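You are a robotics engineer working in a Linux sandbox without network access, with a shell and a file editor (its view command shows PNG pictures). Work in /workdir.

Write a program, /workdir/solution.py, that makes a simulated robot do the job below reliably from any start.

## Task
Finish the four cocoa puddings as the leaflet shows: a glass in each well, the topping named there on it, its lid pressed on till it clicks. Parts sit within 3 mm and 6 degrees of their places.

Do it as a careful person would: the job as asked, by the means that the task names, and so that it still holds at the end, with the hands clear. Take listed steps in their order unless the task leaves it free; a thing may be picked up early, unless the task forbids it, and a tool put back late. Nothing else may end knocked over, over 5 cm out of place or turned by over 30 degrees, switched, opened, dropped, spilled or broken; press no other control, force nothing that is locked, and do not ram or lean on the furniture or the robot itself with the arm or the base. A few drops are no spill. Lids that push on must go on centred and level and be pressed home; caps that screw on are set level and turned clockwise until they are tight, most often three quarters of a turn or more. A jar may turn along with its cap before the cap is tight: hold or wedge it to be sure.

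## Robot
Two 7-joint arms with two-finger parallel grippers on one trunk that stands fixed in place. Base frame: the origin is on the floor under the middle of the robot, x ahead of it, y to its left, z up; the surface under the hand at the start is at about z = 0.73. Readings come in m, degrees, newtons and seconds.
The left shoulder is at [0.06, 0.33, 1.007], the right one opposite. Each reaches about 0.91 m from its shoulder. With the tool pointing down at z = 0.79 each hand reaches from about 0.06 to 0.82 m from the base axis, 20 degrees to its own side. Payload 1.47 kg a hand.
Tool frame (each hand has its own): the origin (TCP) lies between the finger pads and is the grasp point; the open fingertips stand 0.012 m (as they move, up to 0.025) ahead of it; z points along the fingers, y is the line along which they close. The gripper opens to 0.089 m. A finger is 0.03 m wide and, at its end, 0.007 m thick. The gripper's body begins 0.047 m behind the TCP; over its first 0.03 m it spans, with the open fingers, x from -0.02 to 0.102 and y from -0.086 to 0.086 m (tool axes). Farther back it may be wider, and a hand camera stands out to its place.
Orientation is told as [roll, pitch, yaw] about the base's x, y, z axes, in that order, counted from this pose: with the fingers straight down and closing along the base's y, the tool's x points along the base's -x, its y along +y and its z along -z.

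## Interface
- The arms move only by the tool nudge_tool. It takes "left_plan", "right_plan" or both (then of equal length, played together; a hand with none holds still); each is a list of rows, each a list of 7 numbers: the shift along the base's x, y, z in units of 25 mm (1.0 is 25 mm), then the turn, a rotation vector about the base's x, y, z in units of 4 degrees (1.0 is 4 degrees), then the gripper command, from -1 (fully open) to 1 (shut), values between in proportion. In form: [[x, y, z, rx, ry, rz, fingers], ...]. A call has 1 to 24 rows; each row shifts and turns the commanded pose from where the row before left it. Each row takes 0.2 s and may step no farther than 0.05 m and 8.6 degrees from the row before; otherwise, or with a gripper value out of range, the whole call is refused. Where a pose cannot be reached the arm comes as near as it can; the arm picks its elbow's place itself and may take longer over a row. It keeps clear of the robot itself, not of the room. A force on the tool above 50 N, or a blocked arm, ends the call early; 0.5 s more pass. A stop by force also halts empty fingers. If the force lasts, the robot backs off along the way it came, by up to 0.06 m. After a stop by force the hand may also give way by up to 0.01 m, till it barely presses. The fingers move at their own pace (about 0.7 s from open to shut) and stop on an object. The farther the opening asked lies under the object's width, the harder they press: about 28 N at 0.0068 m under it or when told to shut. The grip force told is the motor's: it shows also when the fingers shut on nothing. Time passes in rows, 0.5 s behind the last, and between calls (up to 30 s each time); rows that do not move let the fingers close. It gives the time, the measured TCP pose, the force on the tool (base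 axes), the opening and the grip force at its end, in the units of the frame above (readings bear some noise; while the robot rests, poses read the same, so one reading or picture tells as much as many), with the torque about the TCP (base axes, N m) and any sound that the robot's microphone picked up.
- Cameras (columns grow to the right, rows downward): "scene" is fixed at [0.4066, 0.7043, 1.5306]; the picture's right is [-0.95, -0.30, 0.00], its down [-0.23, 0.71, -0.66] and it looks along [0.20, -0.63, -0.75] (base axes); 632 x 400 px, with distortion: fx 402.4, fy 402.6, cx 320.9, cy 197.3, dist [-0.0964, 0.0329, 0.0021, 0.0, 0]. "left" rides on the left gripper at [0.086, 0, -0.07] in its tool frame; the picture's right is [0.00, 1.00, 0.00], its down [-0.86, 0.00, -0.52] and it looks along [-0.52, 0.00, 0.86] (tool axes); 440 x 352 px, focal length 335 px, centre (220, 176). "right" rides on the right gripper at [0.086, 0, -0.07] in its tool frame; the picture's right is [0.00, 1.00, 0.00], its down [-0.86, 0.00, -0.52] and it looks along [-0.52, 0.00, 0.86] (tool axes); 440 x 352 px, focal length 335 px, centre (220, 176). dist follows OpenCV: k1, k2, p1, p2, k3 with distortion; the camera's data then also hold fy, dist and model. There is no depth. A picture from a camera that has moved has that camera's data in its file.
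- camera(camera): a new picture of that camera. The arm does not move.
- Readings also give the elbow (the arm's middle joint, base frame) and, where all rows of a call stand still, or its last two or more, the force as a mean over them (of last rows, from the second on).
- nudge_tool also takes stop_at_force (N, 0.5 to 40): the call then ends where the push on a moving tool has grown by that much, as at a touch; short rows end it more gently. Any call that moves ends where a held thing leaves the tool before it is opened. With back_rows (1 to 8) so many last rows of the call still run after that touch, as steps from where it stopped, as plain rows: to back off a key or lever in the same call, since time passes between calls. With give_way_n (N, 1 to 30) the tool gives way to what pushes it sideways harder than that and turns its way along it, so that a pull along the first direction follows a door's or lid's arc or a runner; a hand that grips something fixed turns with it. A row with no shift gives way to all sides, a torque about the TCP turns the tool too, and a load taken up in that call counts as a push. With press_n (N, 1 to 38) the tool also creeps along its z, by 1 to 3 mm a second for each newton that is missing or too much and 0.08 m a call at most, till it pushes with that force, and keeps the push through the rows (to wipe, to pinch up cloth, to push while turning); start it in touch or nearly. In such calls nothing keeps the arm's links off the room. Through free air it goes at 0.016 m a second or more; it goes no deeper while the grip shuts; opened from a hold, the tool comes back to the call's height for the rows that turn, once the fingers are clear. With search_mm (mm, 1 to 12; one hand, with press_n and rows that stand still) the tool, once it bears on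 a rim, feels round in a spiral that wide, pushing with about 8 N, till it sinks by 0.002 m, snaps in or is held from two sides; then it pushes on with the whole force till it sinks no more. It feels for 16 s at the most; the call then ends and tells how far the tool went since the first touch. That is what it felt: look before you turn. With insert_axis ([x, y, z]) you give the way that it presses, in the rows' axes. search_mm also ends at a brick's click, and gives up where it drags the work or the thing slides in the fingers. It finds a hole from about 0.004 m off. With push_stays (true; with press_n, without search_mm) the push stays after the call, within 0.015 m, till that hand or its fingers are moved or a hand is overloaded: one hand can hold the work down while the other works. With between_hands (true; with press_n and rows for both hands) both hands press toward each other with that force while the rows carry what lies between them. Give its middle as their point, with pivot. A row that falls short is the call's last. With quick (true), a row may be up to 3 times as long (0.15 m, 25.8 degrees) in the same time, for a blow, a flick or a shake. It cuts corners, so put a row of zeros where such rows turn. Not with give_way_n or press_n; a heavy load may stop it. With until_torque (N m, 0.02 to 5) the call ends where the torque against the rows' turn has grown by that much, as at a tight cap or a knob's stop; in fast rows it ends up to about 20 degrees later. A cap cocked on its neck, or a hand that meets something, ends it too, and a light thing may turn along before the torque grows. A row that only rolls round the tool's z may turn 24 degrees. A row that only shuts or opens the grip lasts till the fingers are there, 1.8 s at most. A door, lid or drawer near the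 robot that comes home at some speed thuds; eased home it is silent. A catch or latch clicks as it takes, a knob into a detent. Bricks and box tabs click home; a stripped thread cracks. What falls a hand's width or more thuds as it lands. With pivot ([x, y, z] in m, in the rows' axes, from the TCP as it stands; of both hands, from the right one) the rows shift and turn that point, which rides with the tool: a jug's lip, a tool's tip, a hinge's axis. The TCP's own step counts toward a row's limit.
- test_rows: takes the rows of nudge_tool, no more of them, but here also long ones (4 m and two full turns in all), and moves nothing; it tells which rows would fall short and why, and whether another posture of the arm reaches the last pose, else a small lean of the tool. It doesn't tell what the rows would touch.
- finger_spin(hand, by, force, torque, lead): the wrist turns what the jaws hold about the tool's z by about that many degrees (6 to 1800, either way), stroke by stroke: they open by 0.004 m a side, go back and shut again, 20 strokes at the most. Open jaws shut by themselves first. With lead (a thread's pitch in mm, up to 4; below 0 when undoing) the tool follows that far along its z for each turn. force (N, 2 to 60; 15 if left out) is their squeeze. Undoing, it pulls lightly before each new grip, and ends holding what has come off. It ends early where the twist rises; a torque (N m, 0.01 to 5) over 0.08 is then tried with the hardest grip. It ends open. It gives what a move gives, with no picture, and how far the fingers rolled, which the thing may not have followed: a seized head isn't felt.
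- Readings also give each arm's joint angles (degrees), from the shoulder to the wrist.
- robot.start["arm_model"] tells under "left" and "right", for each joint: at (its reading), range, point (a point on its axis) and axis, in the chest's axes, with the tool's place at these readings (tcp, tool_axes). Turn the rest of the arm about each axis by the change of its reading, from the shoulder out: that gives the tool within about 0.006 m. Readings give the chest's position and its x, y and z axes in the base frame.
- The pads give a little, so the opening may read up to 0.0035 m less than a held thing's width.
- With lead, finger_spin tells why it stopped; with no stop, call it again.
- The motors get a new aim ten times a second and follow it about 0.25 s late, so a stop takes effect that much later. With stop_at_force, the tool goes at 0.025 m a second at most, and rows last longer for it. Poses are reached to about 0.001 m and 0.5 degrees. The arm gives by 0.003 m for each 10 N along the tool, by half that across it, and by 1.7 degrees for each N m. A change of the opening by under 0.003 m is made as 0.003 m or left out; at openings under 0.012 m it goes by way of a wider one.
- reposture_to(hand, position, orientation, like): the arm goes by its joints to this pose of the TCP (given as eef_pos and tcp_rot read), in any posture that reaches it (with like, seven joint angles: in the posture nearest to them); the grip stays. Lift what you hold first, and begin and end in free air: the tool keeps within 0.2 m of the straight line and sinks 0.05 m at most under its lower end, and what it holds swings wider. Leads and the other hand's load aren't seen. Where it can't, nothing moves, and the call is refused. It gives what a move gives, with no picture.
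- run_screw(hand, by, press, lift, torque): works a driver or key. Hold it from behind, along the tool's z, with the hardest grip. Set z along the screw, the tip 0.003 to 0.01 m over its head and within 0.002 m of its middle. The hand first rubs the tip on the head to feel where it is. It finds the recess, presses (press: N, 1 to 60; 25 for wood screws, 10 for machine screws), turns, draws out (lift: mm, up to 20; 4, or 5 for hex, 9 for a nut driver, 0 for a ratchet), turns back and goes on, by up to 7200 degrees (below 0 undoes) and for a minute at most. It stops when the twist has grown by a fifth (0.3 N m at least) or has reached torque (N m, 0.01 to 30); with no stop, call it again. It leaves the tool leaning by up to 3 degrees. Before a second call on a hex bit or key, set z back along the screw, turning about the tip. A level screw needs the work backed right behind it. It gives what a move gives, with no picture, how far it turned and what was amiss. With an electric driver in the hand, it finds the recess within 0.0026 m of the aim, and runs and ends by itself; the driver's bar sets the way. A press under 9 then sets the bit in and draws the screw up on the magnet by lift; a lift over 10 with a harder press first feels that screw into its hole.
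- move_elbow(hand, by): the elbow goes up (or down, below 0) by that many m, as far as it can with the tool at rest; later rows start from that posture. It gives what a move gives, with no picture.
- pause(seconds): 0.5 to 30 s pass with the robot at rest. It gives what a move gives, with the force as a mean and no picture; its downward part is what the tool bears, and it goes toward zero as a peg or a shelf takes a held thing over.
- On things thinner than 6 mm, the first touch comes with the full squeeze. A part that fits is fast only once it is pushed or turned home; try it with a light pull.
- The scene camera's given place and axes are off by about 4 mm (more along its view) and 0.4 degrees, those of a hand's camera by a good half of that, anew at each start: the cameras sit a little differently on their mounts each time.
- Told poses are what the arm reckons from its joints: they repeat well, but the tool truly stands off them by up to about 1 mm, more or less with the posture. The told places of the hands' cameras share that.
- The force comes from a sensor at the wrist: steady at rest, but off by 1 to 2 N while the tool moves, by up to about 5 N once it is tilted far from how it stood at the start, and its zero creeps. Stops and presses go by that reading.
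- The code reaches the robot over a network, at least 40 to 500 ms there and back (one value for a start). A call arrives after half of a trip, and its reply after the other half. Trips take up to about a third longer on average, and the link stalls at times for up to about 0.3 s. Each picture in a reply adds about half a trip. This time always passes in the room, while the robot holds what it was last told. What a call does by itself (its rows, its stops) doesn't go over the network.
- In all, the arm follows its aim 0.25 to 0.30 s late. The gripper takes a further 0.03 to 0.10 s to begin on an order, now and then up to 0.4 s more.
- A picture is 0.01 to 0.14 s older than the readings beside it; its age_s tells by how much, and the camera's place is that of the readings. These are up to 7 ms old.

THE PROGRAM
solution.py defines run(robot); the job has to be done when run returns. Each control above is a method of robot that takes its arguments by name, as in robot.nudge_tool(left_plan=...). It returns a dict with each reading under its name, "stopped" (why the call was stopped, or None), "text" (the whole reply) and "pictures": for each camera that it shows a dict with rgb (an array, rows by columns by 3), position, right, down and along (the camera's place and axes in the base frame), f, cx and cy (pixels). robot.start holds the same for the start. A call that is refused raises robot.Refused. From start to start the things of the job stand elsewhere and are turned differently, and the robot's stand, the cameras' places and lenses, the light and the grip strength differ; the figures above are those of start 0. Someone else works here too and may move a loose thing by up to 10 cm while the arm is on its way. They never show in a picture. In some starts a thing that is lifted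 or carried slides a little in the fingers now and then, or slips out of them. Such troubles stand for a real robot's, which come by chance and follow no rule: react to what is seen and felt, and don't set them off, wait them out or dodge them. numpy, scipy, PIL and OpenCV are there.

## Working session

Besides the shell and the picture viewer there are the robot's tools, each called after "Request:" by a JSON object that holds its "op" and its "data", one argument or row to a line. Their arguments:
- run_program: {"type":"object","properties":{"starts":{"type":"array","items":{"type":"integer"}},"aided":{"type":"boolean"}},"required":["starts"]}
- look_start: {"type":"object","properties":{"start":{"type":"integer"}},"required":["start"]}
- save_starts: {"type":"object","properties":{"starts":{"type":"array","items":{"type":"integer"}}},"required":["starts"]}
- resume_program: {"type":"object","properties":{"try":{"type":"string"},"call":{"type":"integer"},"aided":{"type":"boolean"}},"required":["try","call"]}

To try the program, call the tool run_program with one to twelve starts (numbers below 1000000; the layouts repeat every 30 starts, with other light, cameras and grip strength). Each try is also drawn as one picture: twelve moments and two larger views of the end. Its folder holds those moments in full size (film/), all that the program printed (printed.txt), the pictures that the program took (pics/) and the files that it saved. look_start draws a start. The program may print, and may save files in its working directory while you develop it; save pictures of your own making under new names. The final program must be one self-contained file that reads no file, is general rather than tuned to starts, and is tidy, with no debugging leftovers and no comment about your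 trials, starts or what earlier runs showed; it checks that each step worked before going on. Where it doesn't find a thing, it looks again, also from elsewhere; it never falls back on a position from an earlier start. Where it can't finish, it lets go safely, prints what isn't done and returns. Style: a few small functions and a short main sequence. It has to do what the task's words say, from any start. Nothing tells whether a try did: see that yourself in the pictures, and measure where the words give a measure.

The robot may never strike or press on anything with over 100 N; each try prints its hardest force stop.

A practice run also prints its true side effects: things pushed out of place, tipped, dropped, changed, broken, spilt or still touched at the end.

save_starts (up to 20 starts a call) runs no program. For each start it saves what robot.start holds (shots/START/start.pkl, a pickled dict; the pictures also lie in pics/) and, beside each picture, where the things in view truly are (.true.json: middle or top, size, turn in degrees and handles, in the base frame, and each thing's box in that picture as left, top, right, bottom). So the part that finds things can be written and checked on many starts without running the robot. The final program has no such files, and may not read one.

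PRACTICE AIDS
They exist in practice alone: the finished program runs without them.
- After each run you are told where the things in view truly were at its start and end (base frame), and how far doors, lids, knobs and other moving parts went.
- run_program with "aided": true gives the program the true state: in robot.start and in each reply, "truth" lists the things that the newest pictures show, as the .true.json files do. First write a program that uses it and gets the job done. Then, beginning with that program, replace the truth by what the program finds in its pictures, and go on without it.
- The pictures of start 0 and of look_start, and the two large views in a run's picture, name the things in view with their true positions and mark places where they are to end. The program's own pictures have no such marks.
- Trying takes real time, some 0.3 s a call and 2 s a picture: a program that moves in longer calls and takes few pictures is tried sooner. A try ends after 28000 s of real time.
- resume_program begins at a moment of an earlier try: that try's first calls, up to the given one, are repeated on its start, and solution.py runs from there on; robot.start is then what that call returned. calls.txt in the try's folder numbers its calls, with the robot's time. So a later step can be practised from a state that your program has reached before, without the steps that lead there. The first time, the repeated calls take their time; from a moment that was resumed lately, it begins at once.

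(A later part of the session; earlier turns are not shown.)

View /workdir/dev/m.png

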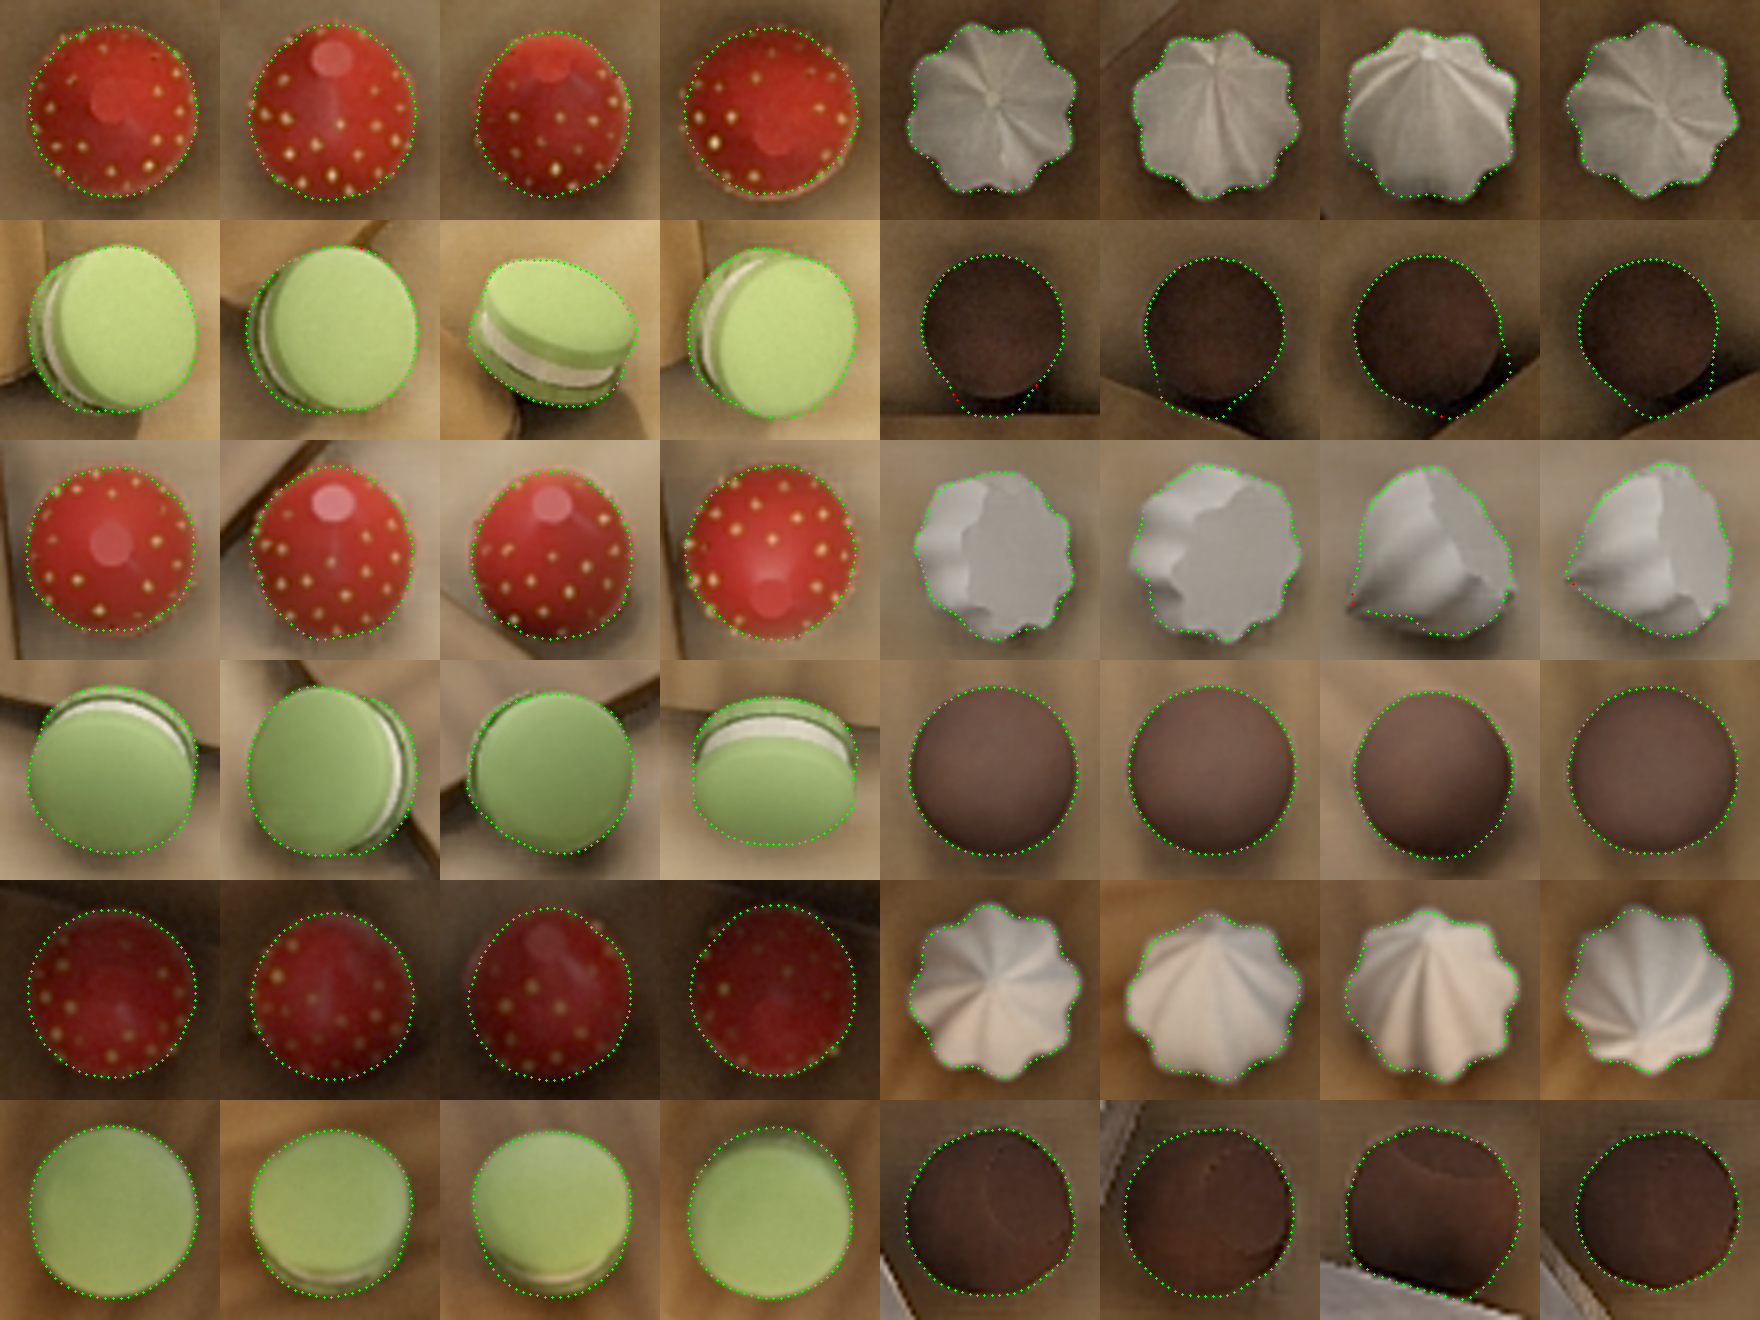

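```bash
cd /workdir && ls -la . src dev runs | head -120 && cat src/a_base.py
```

```text
.:
total 44
drwxr-xr-x  8 agent agent 4096 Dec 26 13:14 .
drwxr-xr-x 22 root  root  4096 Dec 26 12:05 ..
drwxr-xr-x  2 agent agent 4096 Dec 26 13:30 dev
drwxr-xr-x  2 agent agent 4096 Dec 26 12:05 pics
drwxr-xr-x 24 agent agent 4096 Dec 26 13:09 runs
drwxr-xr-x 32 agent agent 4096 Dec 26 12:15 shots
-rw-r--r--  1 agent agent 4318 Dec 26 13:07 solution.py
drwxr-xr-x  2 agent agent 4096 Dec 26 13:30 src
drwxr-xr-x  3 agent agent 4096 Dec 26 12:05 start0

dev:
total 2328
drwxr-xr-x 2 agent agent    4096 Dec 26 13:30 .
drwxr-xr-x 8 agent agent    4096 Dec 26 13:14 ..
-rw-r--r-- 1 agent agent     687 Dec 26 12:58 d1.py
-rw-r--r-- 1 agent agent     393 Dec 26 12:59 d2.py
-rw-r--r-- 1 agent agent     578 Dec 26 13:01 d3.py
-rw-r--r-- 1 agent agent     631 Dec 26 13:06 d4.py
-rw-r--r-- 1 agent agent    1383 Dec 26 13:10 d5.py
-rw-r--r-- 1 agent agent    2331 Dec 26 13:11 d6.py
-rw-r--r-- 1 agent agent     805 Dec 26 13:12 d7.py
-rw-r--r-- 1 agent agent     841 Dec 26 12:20 exp2.py
-rw-r--r-- 1 agent agent    1558 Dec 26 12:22 exp3.py
-rw-r--r-- 1 agent agent    1458 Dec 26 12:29 exp4.py
-rw-r--r-- 1 agent agent    2904 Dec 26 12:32 exp5.py
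-rw-r--r-- 1 agent agent    1281 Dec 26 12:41 exp6.py
-rw-r--r-- 1 agent agent    2485 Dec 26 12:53 exp7.py
-rw-r--r-- 1 agent agent    1098 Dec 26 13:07 exp8.py
-rw-r--r-- 1 agent agent     896 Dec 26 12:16 layouts.py
-rw-r--r-- 1 agent agent    2801 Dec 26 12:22 lib0.py
-rw-r--r-- 1 agent agent    3235 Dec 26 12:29 lib1.py
-rw-r--r-- 1 agent agent    3220 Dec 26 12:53 lib1q.py
-rw-r--r-- 1 agent agent 2266763 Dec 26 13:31 m.png
-rw-r--r-- 1 agent agent     810 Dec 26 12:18 mont.py
-rw-r--r-- 1 agent agent    1801 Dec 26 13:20 t1.py
-rw-r--r-- 1 agent agent     566 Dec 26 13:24 t2.py
-rw-r--r-- 1 agent agent     701 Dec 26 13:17 t3.py
-rw-r--r-- 1 agent agent     812 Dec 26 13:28 t4.py
-rw-r--r-- 1 agent agent     566 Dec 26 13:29 t5.py
-rw-r--r-- 1 agent agent    1947 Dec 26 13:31 t6.py
-rw-r--r-- 1 agent agent    1105 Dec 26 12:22 vis.py

runs:
total 96
drwxr-xr-x 24 agent agent 4096 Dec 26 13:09 .
drwxr-xr-x  8 agent agent 4096 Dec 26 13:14 ..
drwxr-xr-x  3 agent agent 4096 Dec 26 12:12 002_start1
drwxr-xr-x  4 agent agent 4096 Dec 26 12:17 004_start0
drwxr-xr-x  4 agent agent 4096 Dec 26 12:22 005_start0
drwxr-xr-x  4 agent agent 4096 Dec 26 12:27 006_start0
drwxr-xr-x  4 agent agent 4096 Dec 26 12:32 007_start22
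drwxr-xr-x  4 agent agent 4096 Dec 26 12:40 008_start22
drwxr-xr-x  4 agent agent 4096 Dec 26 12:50 009_start22
drwxr-xr-x  4 agent agent 4096 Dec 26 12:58 010_start1
drwxr-xr-x  4 agent agent 4096 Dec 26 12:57 010_start13
drwxr-xr-x  4 agent agent 4096 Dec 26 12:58 010_start15
drwxr-xr-x  4 agent agent 4096 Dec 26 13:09 011_start30
drwxr-xr-x  4 agent agent 4096 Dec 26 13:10 011_start32
drwxr-xr-x  4 agent agent 4096 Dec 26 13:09 011_start33
drwxr-xr-x  4 agent agent 4096 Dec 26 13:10 011_start35
drwxr-xr-x  4 agent agent 4096 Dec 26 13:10 011_start36
drwxr-xr-x  4 agent agent 4096 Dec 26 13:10 011_start37
drwxr-xr-x  4 agent agent 4096 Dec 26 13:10 011_start38
drwxr-xr-x  4 agent agent 4096 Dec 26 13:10 011_start40
drwxr-xr-x  4 agent agent 4096 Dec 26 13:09 011_start47
drwxr-xr-x  4 agent agent 4096 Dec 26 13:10 011_start50
drwxr-xr-x  4 agent agent 4096 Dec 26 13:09 011_start51
drwxr-xr-x  4 agent agent 4096 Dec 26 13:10 011_start56

src:
total 36
drwxr-xr-x 2 agent agent  4096 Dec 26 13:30 .
drwxr-xr-x 8 agent agent  4096 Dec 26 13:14 ..
-rw-r--r-- 1 agent agent  4362 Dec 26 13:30 a_base.py
-rw-r--r-- 1 agent agent 10672 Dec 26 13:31 b_see.py
-rw-r--r-- 1 agent agent  4653 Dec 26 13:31 c_fit.py
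"""Finishes four cocoa puddings: glasses into the wells, then the toppings, then the lids.

Lengths are in metres and angles in degrees, in the robot's base frame unless told otherwise.
"""
import itertools
import warnings
from collections import namedtuple

import cv2
import numpy as np
from scipy.spatial.transform import Rotation

UP = np.array([0.0, 0.0, 1.0])
TABLE, BOARD_TOP, WELL_FLOOR, BLOCK_TOP = 0.730, 0.740, 0.740, 0.756
BLOCK_SIZE = (0.176, 0.196)
BOARD_SIZES = ((0.26, 0.30), (0.18, 0.26))
LEAFLET_WIDTH = 0.42
WELLS = np.array([(-0.044, 0.058), (0.044, 0.058), (-0.044, -0.036), (0.044, -0.036)])
LABELS = WELLS - (0, 0.043)
LABEL_SIZE = (0.074, 0.0155)
PUDDING_TOP, LID_SEAT = 0.054, 0.055           # heights over a glass's foot
TOPPINGS = ('meringue', 'strawberry', 'truffle', 'macaron')    # in the leaflet's order

# shape: (radius, height) corners of the part that shows its colour
# tint: weights on (log R/G, log B/G, log G) that set it off from wood, and contrast: by how much
# waist: height at which it is gripped, and width: its width there
Kind = namedtuple('Kind', 'shape tint contrast radius height waist width')


def mm(*values):
    return np.array(values, float) / 1000


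BALL = [(12.8 * np.cos(a), 9.2 + 12.8 * np.sin(a)) for a in np.radians(np.arange(-46, 91, 8.5))]
KINDS = {
    'lid': Kind(mm((29.25, 0), (29.25, 8)), (1, 1, 0), 0.5, *mm(29.5, 34, 15, 51.5)),
    'glass': Kind(mm((24, 54)), (1, 1, 0), 0.25, *mm(26, 62, 42, 52)),
    'strawberry': Kind(mm((7, 0), (13, 4), (12, 9), (9, 17), (3, 24)), (1, 0, 0), 0.7,
                       *mm(13, 24, 6, 25.6)),
    'macaron': Kind(mm((12, 0), (15, 3), (15, 15), (12, 18)), (-1, -1, 0), 0.55,
                    *mm(15, 18, 13, 29.3)),
    'meringue': Kind(mm((10, 0), (12.5, 4), (10.5, 10), (6, 17), (1, 24)), (-1, 1, 0.4), 0.6,
                     *mm(12.5, 24, 6, 24.3)),
    'truffle': Kind(mm(*BALL), (1, 1, -0.1), 0.27, *mm(13, 22, 9, 25.5)),
}

OPEN = 0.0888
SHOULDERS = {'left': np.array([0.06, 0.33, 1.007]), 'right': np.array([0.06, -0.33, 1.007])}
CAMERA = np.array([0.086, 0, -0.07])           # in the tool frame, as are its axes
CAMERA_AXES = np.array([[0, 1, 0], [-0.856, 0, -0.517], [-0.517, 0, 0.856]])


# ---------------------------------------------------------------- geometry

def unit(v):
    return v / np.linalg.norm(v, axis=-1, keepdims=True)


def circle(n):
    a = np.arange(n) * 2 * np.pi / n
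    return np.stack([np.cos(a), np.sin(a)], -1)


def at_height(xy, z):
    xy = np.asarray(xy, float)
    return np.concatenate([xy, np.full(xy.shape[:-1] + (1,), z)], -1)


def combos(*values):
    return np.array(list(itertools.product(*values)), float)


def laid(points, pose):
    """Flat points moved to a pose (x, y, yaw), or to each of many."""
    pose = np.asarray(pose, float)[..., None, :]
    c, s = np.cos(np.radians(pose[..., 2])), np.sin(np.radians(pose[..., 2]))
    u, v = np.asarray(points).T
    return np.stack([pose[..., 0] + c * u - s * v, pose[..., 1] + s * u + c * v], -1)


def frame(size, grow=0.0, centre=(0, 0), n=12):
    """Points along the sides of a rectangle that is grown by so much."""
    (a, b), t = np.array(size) / 2, np.linspace(-0.85, 0.85, n)
    sides = [combos((-b - grow, b + grow), t * a)[:, ::-1], combos((-a - grow, a + grow), t * b)]
    return np.vstack(sides) + centre


def climb(score, start, span, n=9):
    """The best-scoring parameters within the span of the start, and their score."""
    best, grid = np.array(start, float), combos(*[np.linspace(-1, 1, n)] * len(start))
    for level in range(4):
        trials = best + grid * np.array(span) / 3.5 ** level
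        scores = np.nan_to_num(score(trials), nan=-9)
        best = trials[scores.argmax()]
    return best, scores.max()


def fingertip(width):
    """How far the fingertips stand ahead of the TCP at this opening."""
    return 0.012 + 0.055 * (np.sqrt(1 - (0.644 - (OPEN - width) / 0.11) ** 2) - 0.765)


def finger_boxes(width):
    """Pad, finger and knuckle of either side as (x range, y range, z range) in the tool frame."""
    y, z = width / 2, fingertip(width)
    parts = [(0.016, y, y + 0.007, z - 0.012, z), (0.016, y, y + 0.013, z - 0.042, z - 0.012),
             (0.017, y, y + 0.030, z - 0.060, z - 0.036)]
    return [((-x, x), (s * y0, s * y1), (z0, z1)) for x, y0, y1, z0, z1 in parts for s in (-1, 1)]
```

```bash
cd /workdir && cat src/b_see.py
```

```text
# ---------------------------------------------------------------- pictures

class View:
    """A hand camera's picture as (log R/G, log B/G, log G); NaN where something hides the room."""

    def __init__(self, picture, offset=(0, 0, 0)):
        self.axes = np.array([picture[k] for k in ('right', 'down', 'along')])
        self.eye = picture['position'] + np.array(offset) @ self.axes
        self.f, self.centre = picture['f'], np.array([picture['cx'], picture['cy']]) - 0.5
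        smooth = cv2.GaussianBlur(np.asarray(picture['rgb'], np.float32), (0, 0), 0.7)
        r, g, b = cv2.split(np.log(smooth + 6))
        self.colour = np.dstack([r - g, b - g, g])

    def project(self, points):
        q = (points - self.eye) @ self.axes.T
        return q[..., :2] / np.maximum(q[..., 2:], 0.01) * self.f + self.centre

    def rays(self, pixels):
        return unit(at_height((pixels - self.centre) / self.f, 1) @ self.axes)

    def read(self, pixels):
        grid = pixels.reshape(-1, pixels.shape[-2], 2).astype(np.float32)
        found = cv2.remap(self.colour, grid, None, cv2.INTER_LINEAR, borderValue=[np.nan] * 3)
        return found.reshape(pixels.shape[:-1] + (3,))

    def sample(self, points):
        return self.read(self.project(points))

    def hide(self, points):
        """Blanks out the hull of these points."""
        mask = np.zeros(self.colour.shape[:2], np.uint8)
        cv2.fillConvexPoly(mask, cv2.convexHull(self.project(points).round().astype(np.int32)), 1)
        self.colour[cv2.dilate(mask, np.ones((5, 5))) > 0] = np.nan


def camera_offset(pictures):
    """Where a camera truly sits on its mount, from the grey fingers' edges against the wood."""
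    y = OPEN / 2
    edges = [((0.012, y, 0.0112), (-0.012, y, 0.0112)), ((-0.0152, y, 0.008), (-0.0152, y, -0.008)),
             ((0.0150, 0.0500, 0.0112), (0.0150, 0.0475, 0.0112)),
             ((0.0160, 0.0505, 0.0), (0.0160, 0.0505, 0.008))]
    lines = np.array([np.linspace(a, b, 8)[::s] * (1, s, 1) for a, b in edges for s in (-1, 1)])
    view = View(dict(pictures[0], position=CAMERA, right=CAMERA_AXES[0], down=CAMERA_AXES[1],
                     along=CAMERA_AXES[2]))
    view.colour = np.mean([View(p).colour for p in pictures], 0)
    ends = view.project(lines)
    inward = unit(ends[:, -1:] - ends[:, :1])[..., ::-1] * (1, -1)

    def sides(offsets, by):
        pixels = view.project(lines - (offsets @ CAMERA_AXES)[:, None, None])
        return [view.read((pixels + d * inward).reshape(len(offsets), -1, 2)) for d in (by, -by)]

    def greyer(offsets):
        return np.nan_to_num(np.subtract(*sides(offsets, 3)) @ PALE).mean(-1)

    def sharper(offsets):
        return sum(np.nan_to_num(abs(np.subtract(*np.exp(sides(offsets, by))[..., 2]))).mean(-1)
                   for by in (0.7, 1.5))

    global DBG2; DBG2 = view, lines
    rough, _ = climb(lambda o: greyer(o) + sharper(o) / 100, (0, 0, 0), mm(9, 9, 9), n=15)
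    return climb(sharper, rough, mm(0.7, 1, 2))[0] - mm(0, 0.6, 1.2)


# ---------------------------------------------------------------- finding things

CELL = 0.002
GRID = np.stack(np.meshgrid(np.arange(0.28, 1.0, CELL), np.arange(-0.66, 0.68, CELL),
                            indexing='ij'), -1)
PALE = np.array([-1.0, 1.0, 0.0])              # tint of marble and paper


def from_above(views, z):
    return np.array([view.sample(at_height(GRID, z)) for view in views])


def match(image, plus, minus, yaws):
    """(x, y, yaw, contrast) of a flat pattern of points at each cell's best yaw, the best first."""
    half = int(np.linalg.norm(np.vstack([plus, minus]), axis=1).max() / CELL) + 2
    image = cv2.GaussianBlur(np.nan_to_num(image).astype(np.float32), (0, 0), 0.8)
    scores = []
    for yaw in yaws:
        kernel = np.zeros((2 * half + 1,) * 2, np.float32)
        for points, sign in ((plus, 1), (minus, -1)):
            cells = (laid(points, (0, 0, yaw)) / CELL).round().astype(int) + half
            np.add.at(kernel, tuple(cells.T), sign / len(points))
        scores.append(cv2.filter2D(image, -1, kernel, borderType=cv2.BORDER_CONSTANT))
    found = np.dstack([GRID, yaws[np.argmax(scores, 0)], np.max(scores, 0)]).reshape(-1, 4)
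    return found[np.argsort(-found[:, 3])]


def label_frames(grow):
    return np.vstack([frame(LABEL_SIZE, grow, centre, 8) for centre in LABELS])


def fit_block(views, pose):
    """The block's pose refined on its labels' edges, and the share of those edges that shows."""
    def contrast(poses):
        steps = [np.clip(view.sample(at_height(laid(label_frames(d), poses), BLOCK_TOP))[..., 2]
                         - view.sample(at_height(laid(label_frames(-d), poses), BLOCK_TOP))[..., 2],
                         0, 1) for view in views for d in mm(0.7, 1.6)]
        return np.nan_to_num(np.nanmean(steps, 0)).mean(-1)

    return climb(contrast, pose, (0.006, 0.006, 4))


def relief(maps, limit):
    """How far each cell stands out from its surroundings, over all these maps."""
    around = [cv2.GaussianBlur(np.nan_to_num(m), (0, 0), 6)
              / cv2.GaussianBlur(np.isfinite(m) * 1.0, (0, 0), 6) for m in np.float64(maps)]
    return np.nanmean(np.clip((maps - np.array(around)) / limit, -1, 1), 0)


def paleness(maps):
    """How much paler than the wood each cell of each map is."""
    return np.array([m - np.nanpercentile(m, 25) for m in maps @ PALE])


def find_block(views):
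    plus = np.vstack([label_frames(0.003), frame(BLOCK_SIZE, -0.003)])
    minus = np.vstack([label_frames(-0.002), frame(BLOCK_SIZE, 0.004)])
    image = relief(from_above(views, BLOCK_TOP) @ (PALE + UP), 0.6)
    return fit_block(views, match(image, plus, minus, np.arange(0, 360, 3))[0, :3])


def read_labels(views, block):
    """The topping that is named under each well."""
    def ink(image):
        rows, columns = np.nonzero(image > 0.5 * image.max())
        word = image[rows.min():rows.max() + 1, columns.min():columns.max() + 1]
        word = cv2.GaussianBlur(cv2.resize(word, (120, 16), interpolation=cv2.INTER_AREA), (0, 0), 1.5)
        return unit((word - word.mean()).ravel())

    patch = combos(np.arange(0.0058, -0.006, -0.0004), np.arange(-0.0352, 0.0354, 0.0004))[:, ::-1]
    seen = []
    for centre in LABELS:
        points = at_height(laid(patch + centre, block), BLOCK_TOP).reshape(30, -1, 3)
        words = [np.exp(view.sample(points)[..., 2]) for view in views]
        seen.append([ink(w - np.percentile(w, 10)) for w in words if np.isfinite(w).all()])
    drawn = {name: ink(cv2.putText(np.zeros((80, 520), np.float32), name.upper(), (10, 60),
                                   cv2.FONT_HERSHEY_SIMPLEX, 2, 1.0, 7)) for name in TOPPINGS}
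    fits = [{name: np.mean([word @ drawn[name] for word in words] or [0]) for name in TOPPINGS}
            for words in seen]
    global DBG; DBG = fits
    return max(itertools.permutations(TOPPINGS), key=lambda names: sum(map(dict.get, fits, names)))


def fit_board(views, pose, size):
    """The board's pose refined on those of its edges whose side wall is turned away."""
    def sharpness(poses):
        inner, outer = (at_height(laid(frame(size, d), poses), BOARD_TOP) for d in mm(-0.8, 0.8))
        steps = np.array([np.where(np.sum(unit(outer - inner) * (view.eye - outer), -1) < 0.03,
                                   (view.sample(inner) - view.sample(outer)) @ (1, 0, 1), np.nan)
                          for view in views])
        steps = np.nanmean(np.clip(steps, -0.25, 0.25).reshape(len(views), len(poses), 8, -1), (0, 3))
        return np.nanmean(abs(steps), -1)

    return climb(sharpness, pose, (0.004, 0.004, 1), n=9)[0]


def cross_grain(maps):
    """From -1 where the grain runs as on most of the table to 1 where it runs across that."""
    dx, dy = np.nan_to_num(np.gradient(maps, axis=(1, 2)))
    grain = (dx + 1j * dy) ** 2 / (dx ** 2 + dy ** 2 + 1e-4)
    across = -(grain * np.conj(grain.sum() / abs(grain.sum()))).real
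    return np.nanmean(np.where(np.isfinite(maps), across, np.nan), 0)


def find_boards(views):
    """Pose and size of each board; their wood is redder than the table's and has its own grain."""
    maps = from_above(views, BOARD_TOP)
    for m in maps:
        odd = abs(cv2.GaussianBlur(m[..., 0], (3, 3), 0) - np.nanmedian(m[..., 0]) - 0.03) > 0.18
        m[cv2.dilate(np.uint8(odd), np.ones((5, 5))) > 0] = np.nan
    image = relief(maps[..., 0], 0.04) + cross_grain(maps[..., 2])
    large, small = (match(image, *[np.vstack([frame(size, s * d, n=40) for d in mm(3, 7, 11)])
                                   for s in (-1, 1)], np.arange(0, 180, 1.5)) for size in BOARD_SIZES)

    def apart(found, other):
        return found[np.linalg.norm(found[:, :2] - other[:2], axis=1) > 0.22][0]

    pair = max([(large[0], apart(small, large[0])), (apart(large, small[0]), small[0])],
               key=lambda pair: pair[0][3] + pair[1][3])
    return [(fit_board(views, found[:3], size), size, found[3]) for found, size in zip(pair, BOARD_SIZES)]


def find_leaflet(views):
    """The pose of the middle of the leaflet's foot; its x axis points away from the robot."""
    image = np.nanmedian(paleness(from_above(views, TABLE)), 0)
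    along = np.linspace(-0.5, 0.5, 40) * (LEAFLET_WIDTH - 0.01)
    beside = combos(mm(3, 6, 9, 12, 15), np.outer((-1, 1), LEAFLET_WIDTH / 2 + mm(15, 25, 35)).ravel())
    return match(np.clip(image, 0, 0.5), combos(mm(3, 9, 20), along),
                 np.vstack([combos(mm(-3, -8), along), beside]), np.arange(-30, 31, 1.5))[0]


def roundness(views, name, foot):
    """For each cell, from 0 to 1: how fully an outline of this kind's size and tint closes round it."""
    kind = KINDS[name]
    radius, z = kind.shape[kind.shape[:, 0].argmax()]
    scores = []
    for colours in from_above(views, foot + (0.008 if name == 'lid' else max(z, 0.009))):
        tint = (colours @ kind.tint / kind.contrast).astype(np.float32)

        def shifted(by):
            return cv2.warpAffine(tint, np.float32([[1, 0, -by[1] / CELL], [0, 1, -by[0] / CELL]]),
                                  tint.shape[::-1], borderValue=np.nan)

        steps = []
        for way in circle(16):
            outer = shifted(way * (radius + 0.004))
            if name == 'lid':
                step = shifted(way * 0.027) - np.maximum(outer, shifted(way * 0.019))
            else:
                step = np.minimum(shifted(way * (radius - 0.004)), shifted(way * radius * 0.3)) - outer
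            steps.append(np.clip(step, -0.5, 1))
        steps = np.array(steps)
        scores.append(np.where(np.isfinite(steps).sum(0) >= 13, np.nanmean(steps, 0), np.nan))
    return np.nan_to_num(np.nanmax(scores, 0))
```

```bash
cd /workdir && cat src/c_fit.py
```

```text
# ---------------------------------------------------------------- measuring a thing

EDGE_NOISE = 0.0005


class Thing:
    """A round thing: the middle of its foot and the axis that points to its top."""

    def __init__(self, name, foot, axis=UP):
        self.name, self.kind, self.foot, self.axis = name, KINDS[name], np.array(foot, float), axis

    @property
    def lean(self):
        return np.degrees(np.arccos(np.clip(self.axis[2], -1, 1)))

    def at(self, height):
        return self.foot + height * self.axis

    def hull(self, shape=None):
        side = unit(np.cross(self.axis, (0.6, 0.8, 0.013)))
        ring = circle(24) @ [side, np.cross(self.axis, side)]
        return np.vstack([self.at(z) + r * ring for r, z in (self.kind.shape if shape is None else shape)])


def closed_path(strength):
    """The strongest smooth path round a table of rays by steps along them."""
    rays, steps = strength.shape
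    jump = 0.03 * np.subtract.outer(np.arange(steps), np.arange(steps)) ** 2
    total, before = np.zeros(steps), []
    for row in np.vstack([strength] * 2):
        options = total - jump
        before.append(options.argmax(1))
        total = options.max(1) + row
    path = [total.argmax()]
    for choice in before[:0:-1]:
        path.append(choice[path[-1]])
    return np.roll(path[::-1][rays // 2:rays // 2 + rays], rays // 2)


def outline(view, thing, leeway):
    """Outward normals of planes through the camera that graze the thing's coloured part."""
    kind, ways = thing.kind, circle(72)
    expected = view.project(thing.hull())
    middle = (expected.min(0) + expected.max(0)) / 2
    extent = ((expected - middle) @ ways.T).max(0)
    radii = (extent[:, None] / np.maximum(ways @ ways.T, 1e-6)).min(0)
    scale = view.f / np.linalg.norm(thing.at(kind.waist) - view.eye)
    offsets = np.arange(-leeway * scale - 4, leeway * scale + 4, 0.5)
    pixels = middle + np.maximum(radii[:, None] + offsets, 0)[..., None] * ways[:, None]
    colours = view.read(pixels)
    tint = colours @ kind.tint / kind.contrast
    light = np.exp(colours * (1, 1, 0) + colours[..., 2:])
    light /= np.nanmean(light, (1, 2), keepdims=True)
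    tinted = np.tanh((tint[:, 1:-11] + tint[:, 3:-9] - tint[:, 9:-3] - tint[:, 11:-1]) / 2)
    sharp = np.linalg.norm(light[:, 5:-7] - light[:, 7:-5], axis=-1)
    steps = 0.4 * tinted + 0.4 * np.tanh(sharp / 0.5) * (1 + tinted)
    path = closed_path(np.nan_to_num(steps))
    rays = np.arange(len(ways))
    near = np.clip(path[:, None] + np.arange(-2, 3), 0, steps.shape[1] - 1)
    clear = (steps[rays, path] > 0.12) & np.isfinite(steps[rays[:, None], near]).all(1)
    path = (np.roll(path, 1) + 2 * path + np.roll(path, -1)) / 4
    points = middle + (radii + offsets[6] + 0.5 * path)[:, None] * ways
    touch = (points @ ways[::2].T).argmax(0)
    usable = (clear & np.roll(clear, 1) & np.roll(clear, -1))[touch]
    ends = view.rays(points[touch]), view.rays(points[touch] + ways[::2, ::-1] * (1, -1))
    global DBG3; DBG3 = points, clear
    return unit(np.cross(*ends))[usable]


def fit_pose(name, sights, axes, prior, spread):
    """For each trial axis: the foot that fits the sights best, that foot as the last sight has it,
    and the misfit. A sight is a camera's place and its grazing planes; each may be a little off."""
    normals = np.vstack([planes for _, planes in sights])
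    which = np.concatenate([[i] * len(planes) for i, (_, planes) in enumerate(sights)]).astype(int)
    eyes = np.array([eye for eye, _ in sights])[which]
    radii, heights = KINDS[name].shape.T
    along = (axes @ normals.T)[..., None]
    reach = (radii * np.sqrt(np.maximum(1 - along ** 2, 0)) + heights * along).max(-1)
    wanted = (np.sum(normals * (eyes - prior), -1) - reach) / EDGE_NOISE
    shifts = [normals * (which == i)[:, None] * 0.0006 for i in range(len(sights))]
    rows = np.hstack([normals * spread, np.full((len(normals), 1), 0.0001), *shifts]) / EDGE_NOISE
    weights = np.ones_like(wanted)
    for _ in range(6):
        weighted = weights[:, None] * rows.T
        fit = np.linalg.solve(weighted @ rows + np.eye(rows.shape[1]), weighted @ wanted[..., None])[..., 0]
        errors = fit @ rows.T - wanted
        weights = 1 / (1 + errors ** 2)
    feet = prior + fit[:, :3] * spread
    global DBG4; DBG4 = fit
    return feet, feet + fit[:, -3:] * 0.0006, (np.log1p(errors ** 2).sum(-1) + (fit ** 2).sum(-1)) / len(normals)


def leaned(leans):
    """Axes for leans given as (toward x, toward y) in degrees."""
    leans = np.asarray(leans, float)
    return Rotation.from_rotvec(at_height(leans[..., ::-1] * (-1, 1), 0), degrees=True).apply(UP)
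```

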